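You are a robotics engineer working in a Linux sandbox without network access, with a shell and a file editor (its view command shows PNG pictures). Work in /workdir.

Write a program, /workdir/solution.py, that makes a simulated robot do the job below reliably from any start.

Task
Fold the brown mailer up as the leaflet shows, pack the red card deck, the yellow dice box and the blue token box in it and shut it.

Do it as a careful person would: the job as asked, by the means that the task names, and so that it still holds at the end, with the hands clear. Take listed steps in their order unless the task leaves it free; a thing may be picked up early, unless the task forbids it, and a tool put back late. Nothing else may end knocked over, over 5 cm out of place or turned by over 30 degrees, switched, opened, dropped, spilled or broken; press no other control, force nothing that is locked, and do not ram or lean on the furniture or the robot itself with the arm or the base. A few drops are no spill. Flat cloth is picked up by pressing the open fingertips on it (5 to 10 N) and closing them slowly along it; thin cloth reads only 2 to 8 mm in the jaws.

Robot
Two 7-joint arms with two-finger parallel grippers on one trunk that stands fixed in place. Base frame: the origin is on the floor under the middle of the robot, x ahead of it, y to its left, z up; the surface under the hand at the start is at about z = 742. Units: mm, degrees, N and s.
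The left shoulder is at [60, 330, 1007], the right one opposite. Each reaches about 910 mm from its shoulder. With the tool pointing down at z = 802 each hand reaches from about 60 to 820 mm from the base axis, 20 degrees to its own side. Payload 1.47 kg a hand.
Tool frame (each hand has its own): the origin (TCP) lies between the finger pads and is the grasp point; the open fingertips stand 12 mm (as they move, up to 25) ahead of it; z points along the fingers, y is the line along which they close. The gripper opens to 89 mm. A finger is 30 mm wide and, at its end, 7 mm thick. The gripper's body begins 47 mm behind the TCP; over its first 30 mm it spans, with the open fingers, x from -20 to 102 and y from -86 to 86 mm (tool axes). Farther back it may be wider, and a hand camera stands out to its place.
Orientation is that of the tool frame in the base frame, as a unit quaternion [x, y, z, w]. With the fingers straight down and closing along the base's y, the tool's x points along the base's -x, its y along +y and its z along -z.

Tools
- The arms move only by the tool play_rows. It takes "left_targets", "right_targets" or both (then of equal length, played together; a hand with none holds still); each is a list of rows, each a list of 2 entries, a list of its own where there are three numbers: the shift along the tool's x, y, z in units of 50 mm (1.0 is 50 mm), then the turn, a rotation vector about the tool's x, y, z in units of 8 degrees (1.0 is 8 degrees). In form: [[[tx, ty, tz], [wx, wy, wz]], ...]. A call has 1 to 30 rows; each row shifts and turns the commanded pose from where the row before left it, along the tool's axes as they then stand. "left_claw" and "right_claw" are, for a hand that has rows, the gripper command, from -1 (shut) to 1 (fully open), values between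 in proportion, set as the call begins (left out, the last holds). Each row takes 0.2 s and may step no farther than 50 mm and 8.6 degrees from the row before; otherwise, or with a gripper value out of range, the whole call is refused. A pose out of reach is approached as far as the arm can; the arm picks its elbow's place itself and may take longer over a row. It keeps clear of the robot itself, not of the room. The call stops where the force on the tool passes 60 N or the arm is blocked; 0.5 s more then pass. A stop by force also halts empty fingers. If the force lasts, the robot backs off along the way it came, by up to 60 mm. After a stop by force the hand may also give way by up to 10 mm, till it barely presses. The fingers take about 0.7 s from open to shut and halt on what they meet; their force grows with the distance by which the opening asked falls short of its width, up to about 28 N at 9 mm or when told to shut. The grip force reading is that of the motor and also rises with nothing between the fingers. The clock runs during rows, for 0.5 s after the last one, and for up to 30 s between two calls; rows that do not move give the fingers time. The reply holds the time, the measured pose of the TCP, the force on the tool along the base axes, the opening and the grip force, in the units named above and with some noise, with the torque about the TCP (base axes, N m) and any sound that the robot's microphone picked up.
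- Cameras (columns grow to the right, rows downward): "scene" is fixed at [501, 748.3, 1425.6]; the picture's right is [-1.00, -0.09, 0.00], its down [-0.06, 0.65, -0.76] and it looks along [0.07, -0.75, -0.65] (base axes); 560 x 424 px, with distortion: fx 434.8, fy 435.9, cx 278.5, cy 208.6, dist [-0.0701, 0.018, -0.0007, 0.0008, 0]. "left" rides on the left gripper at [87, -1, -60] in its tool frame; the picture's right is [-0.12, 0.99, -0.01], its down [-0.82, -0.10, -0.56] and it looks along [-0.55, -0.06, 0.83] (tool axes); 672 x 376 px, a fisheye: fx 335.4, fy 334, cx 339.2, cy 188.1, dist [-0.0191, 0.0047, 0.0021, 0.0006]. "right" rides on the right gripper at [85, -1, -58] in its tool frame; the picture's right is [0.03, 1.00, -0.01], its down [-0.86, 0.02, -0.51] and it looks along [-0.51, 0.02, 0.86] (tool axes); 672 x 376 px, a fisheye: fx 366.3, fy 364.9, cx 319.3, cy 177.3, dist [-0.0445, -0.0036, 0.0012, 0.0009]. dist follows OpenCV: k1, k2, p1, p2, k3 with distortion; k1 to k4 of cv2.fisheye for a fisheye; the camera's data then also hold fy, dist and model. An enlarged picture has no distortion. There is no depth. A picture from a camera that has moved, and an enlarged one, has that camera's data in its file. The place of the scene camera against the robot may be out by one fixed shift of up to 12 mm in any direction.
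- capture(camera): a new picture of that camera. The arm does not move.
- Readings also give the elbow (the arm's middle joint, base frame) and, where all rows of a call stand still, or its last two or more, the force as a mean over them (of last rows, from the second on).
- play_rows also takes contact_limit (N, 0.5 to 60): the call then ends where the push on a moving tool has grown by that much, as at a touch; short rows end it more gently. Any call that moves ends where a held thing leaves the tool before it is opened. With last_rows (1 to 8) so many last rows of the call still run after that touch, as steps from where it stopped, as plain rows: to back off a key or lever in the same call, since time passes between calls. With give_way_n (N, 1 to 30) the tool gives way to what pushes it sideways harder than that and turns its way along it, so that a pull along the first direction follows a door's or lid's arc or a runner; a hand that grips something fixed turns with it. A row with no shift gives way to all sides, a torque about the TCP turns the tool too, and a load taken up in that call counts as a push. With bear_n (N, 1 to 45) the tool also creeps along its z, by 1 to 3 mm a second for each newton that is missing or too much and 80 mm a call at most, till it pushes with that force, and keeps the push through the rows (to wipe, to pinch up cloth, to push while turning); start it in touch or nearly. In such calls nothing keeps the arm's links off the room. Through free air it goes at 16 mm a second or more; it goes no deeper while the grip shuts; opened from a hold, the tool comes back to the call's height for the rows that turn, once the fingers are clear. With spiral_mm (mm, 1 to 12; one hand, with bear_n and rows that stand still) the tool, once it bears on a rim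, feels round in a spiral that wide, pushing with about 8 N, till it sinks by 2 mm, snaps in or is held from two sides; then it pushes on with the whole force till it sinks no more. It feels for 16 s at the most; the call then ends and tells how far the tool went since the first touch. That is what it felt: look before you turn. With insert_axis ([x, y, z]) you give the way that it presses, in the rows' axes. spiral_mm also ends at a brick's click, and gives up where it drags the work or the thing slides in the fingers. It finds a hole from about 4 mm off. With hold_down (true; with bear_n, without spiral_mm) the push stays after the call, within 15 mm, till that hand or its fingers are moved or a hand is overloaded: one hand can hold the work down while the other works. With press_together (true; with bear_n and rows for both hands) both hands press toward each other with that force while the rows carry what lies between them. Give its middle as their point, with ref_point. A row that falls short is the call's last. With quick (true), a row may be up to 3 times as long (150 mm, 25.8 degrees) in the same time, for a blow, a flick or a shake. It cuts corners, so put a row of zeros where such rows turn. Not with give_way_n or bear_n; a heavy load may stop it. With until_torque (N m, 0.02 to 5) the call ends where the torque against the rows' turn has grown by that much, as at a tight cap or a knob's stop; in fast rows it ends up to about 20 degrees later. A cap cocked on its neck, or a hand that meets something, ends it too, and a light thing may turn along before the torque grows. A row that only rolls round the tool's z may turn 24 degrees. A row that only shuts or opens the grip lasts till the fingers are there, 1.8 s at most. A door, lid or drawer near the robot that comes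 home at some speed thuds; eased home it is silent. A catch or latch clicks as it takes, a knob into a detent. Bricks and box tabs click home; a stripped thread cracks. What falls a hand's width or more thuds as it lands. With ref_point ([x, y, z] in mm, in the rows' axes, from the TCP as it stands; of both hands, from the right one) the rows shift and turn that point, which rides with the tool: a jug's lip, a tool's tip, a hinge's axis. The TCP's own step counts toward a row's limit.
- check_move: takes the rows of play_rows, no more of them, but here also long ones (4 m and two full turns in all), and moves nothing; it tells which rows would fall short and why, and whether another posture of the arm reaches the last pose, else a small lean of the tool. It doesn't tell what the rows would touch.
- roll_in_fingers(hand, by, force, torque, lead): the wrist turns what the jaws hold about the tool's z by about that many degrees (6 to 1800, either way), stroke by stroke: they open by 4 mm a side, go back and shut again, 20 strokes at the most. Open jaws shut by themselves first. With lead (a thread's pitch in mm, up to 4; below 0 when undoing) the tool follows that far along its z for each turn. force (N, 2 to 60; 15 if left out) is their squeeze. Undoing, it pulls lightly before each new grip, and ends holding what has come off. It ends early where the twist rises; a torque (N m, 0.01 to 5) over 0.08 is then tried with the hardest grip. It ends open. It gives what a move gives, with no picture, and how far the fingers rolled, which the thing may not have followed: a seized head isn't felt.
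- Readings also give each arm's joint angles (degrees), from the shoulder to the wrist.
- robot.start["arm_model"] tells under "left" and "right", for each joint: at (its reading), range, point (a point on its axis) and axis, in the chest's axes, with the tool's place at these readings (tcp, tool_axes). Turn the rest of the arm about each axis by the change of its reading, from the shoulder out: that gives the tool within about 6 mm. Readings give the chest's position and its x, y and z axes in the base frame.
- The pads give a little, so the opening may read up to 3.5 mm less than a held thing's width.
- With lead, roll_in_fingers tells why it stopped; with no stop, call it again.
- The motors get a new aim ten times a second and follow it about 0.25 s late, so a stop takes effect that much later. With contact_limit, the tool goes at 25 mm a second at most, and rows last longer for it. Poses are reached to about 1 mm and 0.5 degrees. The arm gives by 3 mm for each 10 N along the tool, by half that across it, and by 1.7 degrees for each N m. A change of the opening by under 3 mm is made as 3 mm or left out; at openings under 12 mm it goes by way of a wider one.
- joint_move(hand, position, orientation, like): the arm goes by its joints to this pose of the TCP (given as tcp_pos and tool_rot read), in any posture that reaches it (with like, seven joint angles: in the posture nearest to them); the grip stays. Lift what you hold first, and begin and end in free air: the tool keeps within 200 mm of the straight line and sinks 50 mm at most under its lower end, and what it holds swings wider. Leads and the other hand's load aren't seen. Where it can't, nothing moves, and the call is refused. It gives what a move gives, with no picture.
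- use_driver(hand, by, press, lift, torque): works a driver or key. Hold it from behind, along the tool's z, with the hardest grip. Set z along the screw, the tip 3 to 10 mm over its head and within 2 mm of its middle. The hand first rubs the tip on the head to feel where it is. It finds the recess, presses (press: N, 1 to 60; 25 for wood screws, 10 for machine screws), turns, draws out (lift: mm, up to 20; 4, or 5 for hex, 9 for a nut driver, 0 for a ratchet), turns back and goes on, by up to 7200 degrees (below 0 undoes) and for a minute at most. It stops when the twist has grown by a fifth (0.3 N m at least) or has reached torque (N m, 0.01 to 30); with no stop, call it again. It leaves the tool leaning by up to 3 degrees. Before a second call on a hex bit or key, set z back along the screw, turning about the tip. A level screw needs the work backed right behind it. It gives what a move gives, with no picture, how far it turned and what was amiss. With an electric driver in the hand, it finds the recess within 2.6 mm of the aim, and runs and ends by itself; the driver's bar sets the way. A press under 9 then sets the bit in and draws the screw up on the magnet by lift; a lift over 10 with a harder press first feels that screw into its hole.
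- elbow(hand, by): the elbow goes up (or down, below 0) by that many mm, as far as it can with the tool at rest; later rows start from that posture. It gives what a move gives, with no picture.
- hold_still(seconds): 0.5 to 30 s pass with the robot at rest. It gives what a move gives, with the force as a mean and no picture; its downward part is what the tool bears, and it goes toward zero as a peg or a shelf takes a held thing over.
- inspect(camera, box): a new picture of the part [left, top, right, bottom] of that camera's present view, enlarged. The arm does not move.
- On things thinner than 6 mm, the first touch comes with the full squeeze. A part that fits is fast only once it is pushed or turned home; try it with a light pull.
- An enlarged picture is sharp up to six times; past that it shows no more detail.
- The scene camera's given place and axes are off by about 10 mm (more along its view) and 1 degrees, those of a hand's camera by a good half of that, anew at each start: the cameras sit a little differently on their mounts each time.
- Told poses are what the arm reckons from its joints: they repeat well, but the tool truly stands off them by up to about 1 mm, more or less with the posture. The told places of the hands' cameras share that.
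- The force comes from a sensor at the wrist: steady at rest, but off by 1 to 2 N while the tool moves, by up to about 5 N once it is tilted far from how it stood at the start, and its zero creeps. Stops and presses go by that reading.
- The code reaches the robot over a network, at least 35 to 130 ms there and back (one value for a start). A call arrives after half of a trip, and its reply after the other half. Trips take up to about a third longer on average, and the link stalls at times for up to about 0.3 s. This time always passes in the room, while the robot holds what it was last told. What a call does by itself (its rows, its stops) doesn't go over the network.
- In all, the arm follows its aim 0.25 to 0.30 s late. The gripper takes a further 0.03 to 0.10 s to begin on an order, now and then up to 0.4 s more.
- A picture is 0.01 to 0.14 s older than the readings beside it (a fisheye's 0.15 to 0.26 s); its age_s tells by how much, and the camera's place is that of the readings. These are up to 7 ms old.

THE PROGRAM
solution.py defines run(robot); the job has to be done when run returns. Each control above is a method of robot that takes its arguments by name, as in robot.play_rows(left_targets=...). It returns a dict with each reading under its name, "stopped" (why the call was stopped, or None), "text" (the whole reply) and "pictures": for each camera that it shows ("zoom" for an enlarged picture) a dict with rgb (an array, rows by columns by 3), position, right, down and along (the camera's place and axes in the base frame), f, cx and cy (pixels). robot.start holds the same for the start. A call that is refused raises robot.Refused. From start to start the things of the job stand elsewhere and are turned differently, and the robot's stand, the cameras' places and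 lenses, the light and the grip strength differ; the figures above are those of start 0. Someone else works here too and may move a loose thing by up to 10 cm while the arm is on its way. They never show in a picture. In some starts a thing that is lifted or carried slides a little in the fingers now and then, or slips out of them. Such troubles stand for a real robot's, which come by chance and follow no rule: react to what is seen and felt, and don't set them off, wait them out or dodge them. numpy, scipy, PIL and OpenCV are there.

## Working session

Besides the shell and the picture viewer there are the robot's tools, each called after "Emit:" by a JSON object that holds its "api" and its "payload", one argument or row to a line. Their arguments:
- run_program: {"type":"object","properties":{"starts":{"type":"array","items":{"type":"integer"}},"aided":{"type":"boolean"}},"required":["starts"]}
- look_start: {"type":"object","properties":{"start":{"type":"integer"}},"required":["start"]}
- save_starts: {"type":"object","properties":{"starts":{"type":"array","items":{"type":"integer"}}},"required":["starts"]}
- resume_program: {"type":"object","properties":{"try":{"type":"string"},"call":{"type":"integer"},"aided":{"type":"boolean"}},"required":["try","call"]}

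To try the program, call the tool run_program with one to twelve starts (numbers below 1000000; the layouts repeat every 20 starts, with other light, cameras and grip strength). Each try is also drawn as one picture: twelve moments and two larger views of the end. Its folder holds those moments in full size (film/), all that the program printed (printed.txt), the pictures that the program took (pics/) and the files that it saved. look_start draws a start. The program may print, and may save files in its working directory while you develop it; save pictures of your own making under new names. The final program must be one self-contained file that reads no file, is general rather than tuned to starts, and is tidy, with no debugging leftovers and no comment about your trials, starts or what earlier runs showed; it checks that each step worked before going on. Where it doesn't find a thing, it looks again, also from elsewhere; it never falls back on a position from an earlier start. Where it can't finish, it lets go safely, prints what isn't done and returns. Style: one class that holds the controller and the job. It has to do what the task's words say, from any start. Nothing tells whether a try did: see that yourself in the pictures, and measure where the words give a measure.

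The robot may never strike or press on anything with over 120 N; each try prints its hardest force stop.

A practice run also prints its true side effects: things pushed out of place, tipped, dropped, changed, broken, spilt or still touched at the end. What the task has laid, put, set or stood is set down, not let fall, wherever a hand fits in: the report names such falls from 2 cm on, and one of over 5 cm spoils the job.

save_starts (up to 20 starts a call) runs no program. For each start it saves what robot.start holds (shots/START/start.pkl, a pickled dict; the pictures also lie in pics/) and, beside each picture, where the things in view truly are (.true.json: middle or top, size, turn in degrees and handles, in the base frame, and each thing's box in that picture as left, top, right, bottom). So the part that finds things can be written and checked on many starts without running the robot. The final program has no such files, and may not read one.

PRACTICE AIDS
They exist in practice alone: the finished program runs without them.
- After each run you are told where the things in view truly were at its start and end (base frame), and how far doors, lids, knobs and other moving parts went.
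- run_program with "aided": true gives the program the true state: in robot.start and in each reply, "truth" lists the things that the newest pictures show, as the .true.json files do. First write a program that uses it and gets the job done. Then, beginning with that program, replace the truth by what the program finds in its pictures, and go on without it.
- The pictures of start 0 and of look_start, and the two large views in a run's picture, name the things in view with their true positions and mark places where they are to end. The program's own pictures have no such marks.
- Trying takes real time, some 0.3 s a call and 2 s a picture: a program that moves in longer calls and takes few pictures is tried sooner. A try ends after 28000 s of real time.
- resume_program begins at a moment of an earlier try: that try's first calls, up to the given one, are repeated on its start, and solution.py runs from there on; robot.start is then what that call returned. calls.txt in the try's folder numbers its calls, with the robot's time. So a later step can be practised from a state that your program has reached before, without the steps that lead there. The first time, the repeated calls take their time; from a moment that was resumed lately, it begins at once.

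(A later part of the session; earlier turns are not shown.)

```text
truly, at the start (base frame, mm): brown mailer middle [480.0, -239.0, 733.0], turned -85.0 degrees; red card deck middle [524.0, -528.0, 739.0], turned 156.0 degrees; brown mailer inside top [484.0, -238.0, 735.0], turned -85.0 degrees; yellow dice box middle [637.0, 132.0, 739.0], turned -77.0 degrees; blue token box middle [623.0, -437.0, 740.0], turned -178.0 degrees; brown mailer left wall top middle [465.0, -69.0, 733.0], turned to 0.0 degrees (shut 90.0, open 0.0); brown mailer left inner wall middle [462.0, -30.0, 733.0], turned to 0.0 degrees (shut 90.0, open 0.0); brown mailer left outer wall middle [469.0, -108.0, 733.0], turned to 0.0 degrees (shut 90.0, open 0.0); brown mailer left front ear middle [373.0, -129.0, 733.0], turned to -0.0 degrees (shut 90.0, open 0.0); brown mailer left back ear middle [566.0, -112.0, 733.0], turned to 0.0 degrees (shut 90.0, open 0.0); brown mailer right inner wall middle [497.0, -447.0, 733.0], turned to 0.0 degrees (shut 90.0, open 0.0); brown mailer right wall top middle [494.0, -409.0, 733.0], turned to 0.0 degrees (shut 90.0, open 0.0); brown mailer right front ear middle [393.0, -365.0, 733.0], turned to -0.0 degrees (shut 90.0, open 0.0); brown mailer right outer wall middle [490.0, -369.0, 733.0], turned to 0.0 degrees (shut 90.0, open 0.0); brown mailer front wall middle [382.0, -247.0, 733.0], turned to 0.0 degrees (shut 90.0, open 0.0); brown mailer back wall middle [577.0, -231.0, 733.0], turned to -0.0 degrees (shut 90.0, open 0.0)
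truly, at the end (base frame, mm): brown mailer right wall top middle [511.0, -172.0, 806.0], turned to 84.6 degrees (shut 90.0, open 0.0); brown mailer left wall top middle [501.0, 10.0, 806.0], turned to 85.9 degrees (shut 90.0, open 0.0); brown mailer right lid wing middle [511.0, -162.0, 778.0], turned to 94.1 degrees (shut 90.0, open 0.0); brown mailer right outer wall middle [511.0, -175.0, 770.0], turned to 89.6 degrees (shut 90.0, open 0.0); brown mailer right inner wall middle [511.0, -168.0, 771.0], turned to 94.8 degrees (shut 90.0, open 0.0); brown mailer left lid wing middle [503.0, 0.0, 779.0], turned to 94.9 degrees (shut 90.0, open 0.0); brown mailer left outer wall middle [501.0, 14.0, 770.0], turned to 89.6 degrees (shut 90.0, open 0.0); brown mailer left inner wall middle [501.0, 7.0, 770.0], turned to 93.5 degrees (shut 90.0, open 0.0); brown mailer lid middle [507.0, -81.0, 806.0], turned to 89.2 degrees (shut 90.0, open 0.0); brown mailer tuck flap middle [447.0, -84.0, 773.0], turned to 90.5 degrees (shut 90.0, open 0.0); brown mailer front wall middle [444.0, -84.0, 769.0], turned to 89.4 degrees (shut 90.0, open 0.0); brown mailer back wall middle [567.0, -77.0, 770.0], turned to 90.9 degrees (shut 90.0, open 0.0); energy drink can middle [673.0, 286.0, 793.0], turned 165.0 degrees
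truly, parts that move: brown mailer left wall top turns from 90 (shut) to 0 (open) degrees: 0 at the start, 0 to 98.6 on the way, 85.9 at the end; brown mailer left inner wall turns from 90 (shut) to 0 (open) degrees: 0 at the start, 0 to 109.6 on the way, 93.5 at the end; brown mailer left outer wall turns from 90 (shut) to 0 (open) degrees: 0 at the start, -0.6 to 90.4 on the way, 89.6 at the end; brown mailer left front ear turns from 90 (shut) to 0 (open) degrees: -0 at the start, -78.9 to 156.2 on the way, 89.6 at the end; brown mailer left back ear turns from 90 (shut) to 0 (open) degrees: 0 at the start, -28.3 to 147.1 on the way, 89.6 at the end; brown mailer right inner wall turns from 90 (shut) to 0 (open) degrees: 0 at the start, 0 to 109.5 on the way, 94.8 at the end; brown mailer right wall top turns from 90 (shut) to 0 (open) degrees: 0 at the start, -0.1 to 99 on the way, 84.6 at the end; brown mailer right front ear turns from 90 (shut) to 0 (open) degrees: -0 at the start, -78.9 to 155.6 on the way, 89.6 at the end
cpu 36

start 60: the program ran to its end; ended at 936 s after 608 calls; force stops 0; side effects: none; picture: runs/088_start60/film.png
truly, at the start (base frame, mm): brown mailer middle [495.0, 3.0, 743.0], turned -50.0 degrees; red card deck middle [476.0, 301.0, 750.0], turned -136.0 degrees; brown mailer inside top [498.0, 5.0, 745.0], turned -50.0 degrees; yellow dice box middle [572.0, -310.0, 750.0], turned -157.0 degrees; blue token box middle [754.0, -122.0, 749.0], turned -141.0 degrees; energy drink can middle [524.0, -484.0, 803.0], turned 140.0 degrees; brown mailer right front ear middle [499.0, -153.0, 743.0], turned to -0.0 degrees (shut 90.0, open 0.0); brown mailer right inner wall middle [631.0, -163.0, 743.0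], turned to 0.0 degrees (shut 90.0, open 0.0); brown mailer right wall top middle [606.0, -133.0, 743.0], turned to 0.0 degrees (shut 90.0, open 0.0); brown mailer right outer wall middle [581.0, -102.0, 743.0], turned to -0.0 degrees (shut 90.0, open 0.0); toilet roll middle [679.0, -516.0, 791.0], turned -41.0 degrees; brown mailer left wall top middle [383.0, 138.0, 743.0], turned to 0.0 degrees (shut 90.0, open 0.0); brown mailer left inner wall middle [358.0, 168.0, 743.0], turned to 0.0 degrees (shut 90.0, open 0.0); brown mailer left outer wall middle [408.0, 108.0, 743.0], turned to -0.0 degrees (shut 90.0, open 0.0); brown mailer front wall middle [420.0, -59.0, 743.0], turned to 0.0 degrees (shut 90.0, open 0.0); brown mailer left front ear middle [343.0, 37.0, 743.0], turned to -0.0 degrees (shut 90.0, open 0.0)
truly, at the end (base frame, mm): brown mailer right wall top middle [485.0, -97.0, 816.0], turned to 86.6 degrees (shut 90.0, open 0.0); brown mailer left wall top middle [482.0, 96.0, 816.0], turned to 82.8 degrees (shut 90.0, open 0.0); brown mailer right lid wing middle [485.0, -86.0, 788.0], turned to 94.4 degrees (shut 90.0, open 0.0); brown mailer left lid wing middle [483.0, 86.0, 789.0], turned to 94.2 degrees (shut 90.0, open 0.0); brown mailer right outer wall middle [485.0, -100.0, 780.0], turned to 89.6 degrees (shut 90.0, open 0.0); brown mailer right inner wall middle [485.0, -93.0, 780.0], turned to 92.9 degrees (shut 90.0, open 0.0); brown mailer left outer wall middle [482.0, 100.0, 780.0], turned to 89.7 degrees (shut 90.0, open 0.0); brown mailer left inner wall middle [482.0, 93.0, 781.0], turned to 96.6 degrees (shut 90.0, open 0.0); brown mailer lid middle [484.0, 0.0, 816.0], turned to 88.9 degrees (shut 90.0, open 0.0); brown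 mailer tuck flap middle [426.0, -1.0, 783.0], turned to 90.7 degrees (shut 90.0, open 0.0); brown mailer front wall middle [423.0, -1.0, 779.0], turned to 89.3 degrees (shut 90.0, open 0.0); brown mailer back wall middle [544.0, 1.0, 779.0], turned to 91.0 degrees (shut 90.0, open 0.0); energy drink can middle [524.0, -484.0, 803.0], turned 140.0 degrees
truly, parts that move: brown mailer right front ear turns from 90 (shut) to 0 (open) degrees: -0 at the start, -78.9 to 154.1 on the way, 89.5 at the end; brown mailer right inner wall turns from 90 (shut) to 0 (open) degrees: 0 at the start, 0 to 109 on the way, 92.9 at the end; brown mailer right wall top turns from 90 (shut) to 0 (open) degrees: 0 at the start, -0.1 to 98.3 on the way, 86.6 at the end; brown mailer right outer wall turns from 90 (shut) to 0 (open) degrees: -0 at the start, -0 to 90.4 on the way, 89.6 at the end; brown mailer left wall top turns from 90 (shut) to 0 (open) degrees: 0 at the start, 0 to 98.2 on the way, 82.8 at the end; brown mailer left inner wall turns from 90 (shut) to 0 (open) degrees: 0 at the start, 0 to 109.5 on the way, 96.6 at the end; brown mailer left outer wall turns from 90 (shut) to 0 (open) degrees: -0 at the start, -0 to 90.4 on the way, 89.7 at the end; brown mailer front wall turns from 90 (shut) to 0 (open) degrees: 0 at the start, 0 to 161.9 on the way, 89.3 at the end
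cpu 37

start 63: the program ran to its end; ended at 792 s after 535 calls; force stops 0; side effects: none; picture: runs/088_start63/film.png
truly, at the start (base frame, mm): brown mailer middle [553.0, -158.0, 743.0], turned -100.0 degrees; red card deck middle [626.0, -414.0, 749.0], turned 124.0 degrees; brown mailer inside top [557.0, -159.0, 745.0], turned -100.0 degrees; yellow dice box middle [468.0, -482.0, 750.0], turned -12.0 degrees; blue token box middle [826.0, 52.0, 750.0], turned -38.0 degrees; brown mailer right inner wall middle [516.0, -359.0, 743.0], turned to 0.0 degrees (shut 90.0, open 0.0); brown mailer right wall top middle [523.0, -322.0, 743.0], turned to 0.0 degrees (shut 90.0, open 0.0); brown mailer right outer wall middle [530.0, -284.0, 743.0], turned to -0.0 degrees (shut 90.0, open 0.0); brown mailer right front ear middle [444.0, -256.0, 743.0], turned to -0.0 degrees (shut 90.0, open 0.0); brown mailer left front ear middle [485.0, -29.0, 743.0], turned to -0.0 degrees (shut 90.0, open 0.0); brown mailer right back ear middle [620.0, -288.0, 743.0], turned to 0.0 degrees (shut 90.0, open 0.0); brown mailer left wall top middle [582.0, 6.0, 743.0], turned to 0.0 degrees (shut 90.0, open 0.0); brown mailer left inner wall middle [589.0, 43.0, 743.0], turned to 0.0 degrees (shut 90.0, open 0.0); brown mailer left outer wall middle [576.0, -32.0, 743.0], turned to -0.0 degrees (shut 90.0, open 0.0); brown mailer front wall middle [464.0, -142.0, 743.0], turned to 0.0 degrees (shut 90.0, open 0.0); brown mailer right lid wing middle [710.0, -296.0, 743.0], turned to 0.0 degrees (shut 90.0, open 0.0)
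truly, at the end (base frame, mm): brown mailer right wall top middle [540.0, -166.0, 813.0], turned to 85.4 degrees (shut 90.0, open 0.0); brown mailer left wall top middle [535.0, 15.0, 813.0], turned to 83.8 degrees (shut 90.0, open 0.0); brown mailer right lid wing middle [540.0, -156.0, 787.0], turned to 94.7 degrees (shut 90.0, open 0.0); brown mailer left lid wing middle [536.0, 6.0, 787.0], turned to 92.1 degrees (shut 90.0, open 0.0); brown mailer right outer wall middle [540.0, -169.0, 778.0], turned to 89.6 degrees (shut 90.0, open 0.0); brown mailer right inner wall middle [540.0, -162.0, 779.0], turned to 94.0 degrees (shut 90.0, open 0.0); brown mailer left outer wall middle [535.0, 18.0, 778.0], turned to 89.6 degrees (shut 90.0, open 0.0); brown mailer left inner wall middle [535.0, 11.0, 779.0], turned to 95.6 degrees (shut 90.0, open 0.0); brown mailer lid middle [538.0, -76.0, 812.0], turned to 89.0 degrees (shut 90.0, open 0.0); brown mailer tuck flap middle [484.0, -77.0, 781.0], turned to 90.7 degrees (shut 90.0, open 0.0); brown mailer front wall middle [481.0, -77.0, 777.0], turned to 89.2 degrees (shut 90.0, open 0.0); brown mailer back wall middle [593.0, -74.0, 778.0], turned to 91.1 degrees (shut 90.0, open 0.0)
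truly, parts that move: brown mailer right inner wall turns from 90 (shut) to 0 (open) degrees: 0 at the start, 0 to 108.5 on the way, 94 at the end; brown mailer right wall top turns from 90 (shut) to 0 (open) degrees: 0 at the start, -0.1 to 98.5 on the way, 85.4 at the end; brown mailer right outer wall turns from 90 (shut) to 0 (open) degrees: -0 at the start, -0 to 90.4 on the way, 89.6 at the end; brown mailer right front ear turns from 90 (shut) to 0 (open) degrees: -0 at the start, -78.9 to 156 on the way, 89.5 at the end; brown mailer left front ear turns from 90 (shut) to 0 (open) degrees: -0 at the start, -78.9 to 155.4 on the way, 89.5 at the end; brown mailer right back ear turns from 90 (shut) to 0 (open) degrees: 0 at the start, -48.6 to 147.2 on the way, 89.5 at the end; brown mailer left wall top turns from 90 (shut) to 0 (open) degrees: 0 at the start, 0 to 98.5 on the way, 83.8 at the end; brown mailer left inner wall turns from 90 (shut) to 0 (open) degrees: 0 at the start, -0.1 to 109.4 on the way, 95.6 at the end
cpu 35

start 65: the program ran to its end; ended at 757 s after 489 calls; force stops 0; side effects: none; picture: runs/088_start65/film.png
truly, at the start (base frame, mm): brown mailer middle [556.0, 121.0, 748.0], turned -131.0 degrees; red card deck middle [696.0, 382.0, 755.0], turned 149.0 degrees; brown mailer inside top [560.0, 118.0, 750.0], turned -131.0 degrees; yellow dice box middle [654.0, -205.0, 755.0], turned 172.0 degrees; blue token box middle [506.0, -250.0, 755.0], turned -125.0 degrees; brown mailer right inner wall middle [418.0, -40.0, 748.0], turned to 0.0 degrees (shut 90.0, open 0.0); brown mailer right wall top middle [441.0, -13.0, 748.0], turned to 0.0 degrees (shut 90.0, open 0.0); brown mailer right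 back ear middle [540.0, -40.0, 748.0], turned to 0.0 degrees (shut 90.0, open 0.0); brown mailer right outer wall middle [464.0, 14.0, 748.0], turned to -0.0 degrees (shut 90.0, open 0.0); brown mailer right lid wing middle [618.0, -92.0, 748.0], turned to 0.0 degrees (shut 90.0, open 0.0); brown mailer front wall middle [486.0, 182.0, 748.0], turned to 0.0 degrees (shut 90.0, open 0.0); brown mailer right front ear middle [400.0, 81.0, 748.0], turned to -0.0 degrees (shut 90.0, open 0.0); canister middle [562.0, -474.0, 829.0], turned -120.0 degrees; brown mailer left front ear middle [573.0, 281.0, 748.0], turned to -0.0 degrees (shut 90.0, open 0.0); brown mailer back wall middle [628.0, 59.0, 748.0], turned to -0.0 degrees (shut 90.0, open 0.0); brown mailer left outer wall middle [649.0, 227.0, 748.0], turned to -0.0 degrees (shut 90.0, open 0.0)
truly, at the end (base frame, mm): brown mailer right wall top middle [486.0, -97.0, 814.0], turned to 80.3 degrees (shut 90.0, open 0.0); brown mailer left wall top middle [482.0, 113.0, 814.0], turned to 81.5 degrees (shut 90.0, open 0.0); brown mailer right lid wing middle [487.0, -87.0, 790.0], turned to 95.7 degrees (shut 90.0, open 0.0); brown mailer left lid wing middle [483.0, 103.0, 790.0], turned to 94.4 degrees (shut 90.0, open 0.0); brown mailer right outer wall middle [486.0, -101.0, 781.0], turned to 89.7 degrees (shut 90.0, open 0.0); brown mailer right inner wall middle [486.0, -94.0, 783.0], turned to 99.0 degrees (shut 90.0, open 0.0); brown mailer left outer wall middle [482.0, 116.0, 781.0], turned to 89.6 degrees (shut 90.0, open 0.0); brown mailer left inner wall middle [482.0, 109.0, 783.0], turned to 97.8 degrees (shut 90.0, open 0.0); brown mailer lid middle [484.0, 8.0, 814.0], turned to 88.5 degrees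 (shut 90.0, open 0.0); brown mailer tuck flap middle [426.0, 6.0, 785.0], turned to 91.1 degrees (shut 90.0, open 0.0); brown mailer front wall middle [423.0, 6.0, 781.0], turned to 89.2 degrees (shut 90.0, open 0.0); brown mailer back wall middle [545.0, 9.0, 781.0], turned to 91.2 degrees (shut 90.0, open 0.0); canister middle [562.0, -474.0, 829.0], turned -120.0 degrees
truly, parts that move: brown mailer right inner wall turns from 90 (shut) to 0 (open) degrees: 0 at the start, 0 to 109 on the way, 99 at the end; brown mailer right wall top turns from 90 (shut) to 0 (open) degrees: 0 at the start, -0.1 to 98.6 on the way, 80.3 at the end; brown mailer right back ear turns from 90 (shut) to 0 (open) degrees: 0 at the start, -33.4 to 147.2 on the way, 89.5 at the end; brown mailer right outer wall turns from 90 (shut) to 0 (open) degrees: -0 at the start, -0 to 90.4 on the way, 89.7 at the end; brown mailer right lid wing turns from 90 (shut) to 0 (open) degrees: 0 at the start, -5 to 163.4 on the way, 95.7 at the end; brown mailer front wall turns from 90 (shut) to 0 (open) degrees: 0 at the start, 0 to 161.6 on the way, 89.2 at the end; brown mailer right front ear turns from 90 (shut) to 0 (open) degrees: -0 at the start, -78.9 to 156.4 on the way, 89.5 at the end; brown mailer left front ear turns from 90 (shut) to 0 (open) degrees: -0 at the start, -78.9 to 155.2 on the way, 89.5 at the end
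cpu 30

start 66: the program ran to its end; ended at 799 s after 559 calls; force stops 0; side effects: none; picture: runs/088_start66/film.png
truly, at the start (base frame, mm): brown mailer middle [466.0, -199.0, 747.0], turned -112.0 degrees; red card deck middle [525.0, -533.0, 753.0], turned -69.0 degrees; brown mailer inside top [470.0, -201.0, 748.0], turned -112.0 degrees; yellow dice box middle [788.0, 15.0, 753.0], turned 160.0 degrees; blue token box middle [556.0, -422.0, 753.0], turned -21.0 degrees; brown mailer left front ear middle [423.0, -50.0, 747.0], turned to -0.0 degrees (shut 90.0, open 0.0); brown mailer right inner wall middle [388.0, -391.0, 747.0], turned to 0.0 degrees (shut 90.0, open 0.0); brown mailer front wall middle [377.0, -164.0, 747.0], turned to 0.0 degrees (shut 90.0, open 0.0); brown mailer left outer wall middle [515.0, -76.0, 747.0], turned to 0.0 degrees (shut 90.0, open 0.0); brown mailer right wall top middle [402.0, -357.0, 747.0], turned to 0.0 degrees (shut 90.0, open 0.0); brown mailer left wall top middle [529.0, -41.0, 747.0], turned to 0.0 degrees (shut 90.0, open 0.0); brown mailer left inner wall middle [543.0, -7.0, 747.0], turned to 0.0 degrees (shut 90.0, open 0.0); brown mailer right outer wall middle [416.0, -322.0, 747.0], turned to 0.0 degrees (shut 90.0, open 0.0); brown mailer right back ear middle [508.0, -348.0, 747.0], turned to 0.0 degrees (shut 90.0, open 0.0); brown mailer right lid wing middle [600.0, -374.0, 747.0], turned to 0.0 degrees (shut 90.0, open 0.0); brown mailer left back ear middle [599.0, -121.0, 747.0], turned to 0.0 degrees (shut 90.0, open 0.0)
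truly, at the end (base frame, mm): brown mailer left wall top middle [498.0, 20.0, 815.0], turned to 86.2 degrees (shut 90.0, open 0.0); brown mailer right wall top middle [509.0, -170.0, 815.0], turned to 86.5 degrees (shut 90.0, open 0.0); brown mailer right lid wing middle [509.0, -160.0, 790.0], turned to 94.9 degrees (shut 90.0, open 0.0); brown mailer left lid wing middle [499.0, 11.0, 790.0], turned to 94.0 degrees (shut 90.0, open 0.0); brown mailer left outer wall middle [498.0, 24.0, 781.0], turned to 89.6 degrees (shut 90.0, open 0.0); brown mailer right outer wall middle [509.0, -173.0, 781.0], turned to 89.6 degrees (shut 90.0, open 0.0); brown mailer left inner wall middle [498.0, 17.0, 782.0], turned to 93.2 degrees (shut 90.0, open 0.0); brown mailer right inner wall middle [509.0, -166.0, 782.0], turned to 92.8 degrees (shut 90.0, open 0.0); brown mailer lid middle [504.0, -75.0, 815.0], turned to 89.0 degrees (shut 90.0, open 0.0); brown mailer tuck flap middle [444.0, -78.0, 784.0], turned to 90.7 degrees (shut 90.0, open 0.0); brown mailer front wall middle [441.0, -78.0, 781.0], turned to 89.2 degrees (shut 90.0, open 0.0); brown mailer back wall middle [565.0, -71.0, 781.0], turned to 91.1 degrees (shut 90.0, open 0.0)
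truly, parts that move: brown mailer left front ear turns from 90 (shut) to 0 (open) degrees: -0 at the start, -78.9 to 154.3 on the way, 89.5 at the end; brown mailer right inner wall turns from 90 (shut) to 0 (open) degrees: 0 at the start, 0 to 109.3 on the way, 92.8 at the end; brown mailer front wall turns from 90 (shut) to 0 (open) degrees: 0 at the start, 0 to 161.7 on the way, 89.2 at the end; brown mailer left outer wall turns from 90 (shut) to 0 (open) degrees: 0 at the start, -0.1 to 90.4 on the way, 89.6 at the end; brown mailer right wall top turns from 90 (shut) to 0 (open) degrees: 0 at the start, -0.1 to 98.2 on the way, 86.5 at the end; brown mailer left wall top turns from 90 (shut) to 0 (open) degrees: 0 at the start, 0 to 98.9 on the way, 86.2 at the end; brown mailer left inner wall turns from 90 (shut) to 0 (open) degrees: 0 at the start, 0 to 109.1 on the way, 93.2 at the end; brown mailer right outer wall turns from 90 (shut) to 0 (open) degrees: 0 at the start, 0 to 90.4 on the way, 89.6 at the end
cpu 36

start 67: the program ran to its end; ended at 786 s after 539 calls; force stops 0; side effects: none; picture: runs/088_start67/film.png
truly, at the start (base frame, mm): brown mailer middle [551.0, 101.0, 741.0], turned -66.0 degrees; red card deck middle [607.0, -235.0, 748.0], turned 20.0 degrees; brown mailer inside top [555.0, 103.0, 743.0], turned -66.0 degrees; yellow dice box middle [624.0, 408.0, 748.0], turned 63.0 degrees; blue token box middle [774.0, -74.0, 748.0], turned 161.0 degrees; brown mailer left front ear middle [418.0, 171.0, 741.0], turned to -0.0 degrees (shut 90.0, open 0.0); brown mailer left inner wall middle [471.0, 280.0, 741.0], turned to 0.0 degrees (shut 90.0, open 0.0); brown mailer left wall top middle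 [485.0, 248.0, 741.0], turned to 0.0 degrees (shut 90.0, open 0.0); brown mailer left outer wall middle [500.0, 216.0, 741.0], turned to 0.0 degrees (shut 90.0, open 0.0); brown mailer right front ear middle [513.0, -45.0, 741.0], turned to -0.0 degrees (shut 90.0, open 0.0); brown mailer front wall middle [464.0, 62.0, 741.0], turned to 0.0 degrees (shut 90.0, open 0.0); brown mailer left back ear middle [588.0, 246.0, 741.0], turned to 0.0 degrees (shut 90.0, open 0.0); brown mailer right inner wall middle [630.0, -79.0, 741.0], turned to 0.0 degrees (shut 90.0, open 0.0); brown mailer right wall top middle [616.0, -47.0, 741.0], turned to 0.0 degrees (shut 90.0, open 0.0); brown mailer right outer wall middle [602.0, -14.0, 741.0], turned to 0.0 degrees (shut 90.0, open 0.0); brown mailer back wall middle [637.0, 139.0, 741.0], turned to -0.0 degrees (shut 90.0, open 0.0)
truly, at the end (base frame, mm): brown mailer left wall top middle [484.0, 99.0, 806.0], turned to 89.0 degrees (shut 90.0, open 0.0); brown mailer right wall top middle [489.0, -81.0, 806.0], turned to 87.9 degrees (shut 90.0, open 0.0); brown mailer left lid wing middle [485.0, 89.0, 782.0], turned to 94.4 degrees (shut 90.0, open 0.0); brown mailer right lid wing middle [490.0, -72.0, 782.0], turned to 94.1 degrees (shut 90.0, open 0.0); brown mailer left outer wall middle [484.0, 103.0, 774.0], turned to 89.6 degrees (shut 90.0, open 0.0); brown mailer right outer wall middle [489.0, -85.0, 774.0], turned to 89.6 degrees (shut 90.0, open 0.0); brown mailer left inner wall middle [484.0, 95.0, 774.0], turned to 90.4 degrees (shut 90.0, open 0.0); brown mailer right inner wall middle [489.0, -78.0, 774.0], turned to 91.5 degrees (shut 90.0, open 0.0); brown mailer lid middle [487.0, 9.0, 806.0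], turned to 88.7 degrees (shut 90.0, open 0.0); brown mailer tuck flap middle [427.0, 7.0, 777.0], turned to 90.9 degrees (shut 90.0, open 0.0); brown mailer front wall middle [424.0, 7.0, 773.0], turned to 89.2 degrees (shut 90.0, open 0.0); brown mailer back wall middle [549.0, 11.0, 774.0], turned to 91.2 degrees (shut 90.0, open 0.0)
truly, parts that move: brown mailer left front ear turns from 90 (shut) to 0 (open) degrees: -0 at the start, -78.9 to 153.9 on the way, 89.5 at the end; brown mailer left inner wall turns from 90 (shut) to 0 (open) degrees: 0 at the start, 0 to 110.1 on the way, 90.4 at the end; brown mailer left wall top turns from 90 (shut) to 0 (open) degrees: 0 at the start, 0 to 98 on the way, 89 at the end; brown mailer left outer wall turns from 90 (shut) to 0 (open) degrees: 0 at the start, 0 to 90.4 on the way, 89.6 at the end; brown mailer right front ear turns from 90 (shut) to 0 (open) degrees: -0 at the start, -78.9 to 155.4 on the way, 89.5 at the end; brown mailer front wall turns from 90 (shut) to 0 (open) degrees: 0 at the start, 0 to 161.6 on the way, 89.2 at the end; brown mailer left back ear turns from 90 (shut) to 0 (open) degrees: 0 at the start, -78.1 to 153.6 on the way, 89.6 at the end; brown mailer right inner wall turns from 90 (shut) to 0 (open) degrees: 0 at the start, 0 to 109.9 on the way, 91.5 at the end
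cpu 34
```

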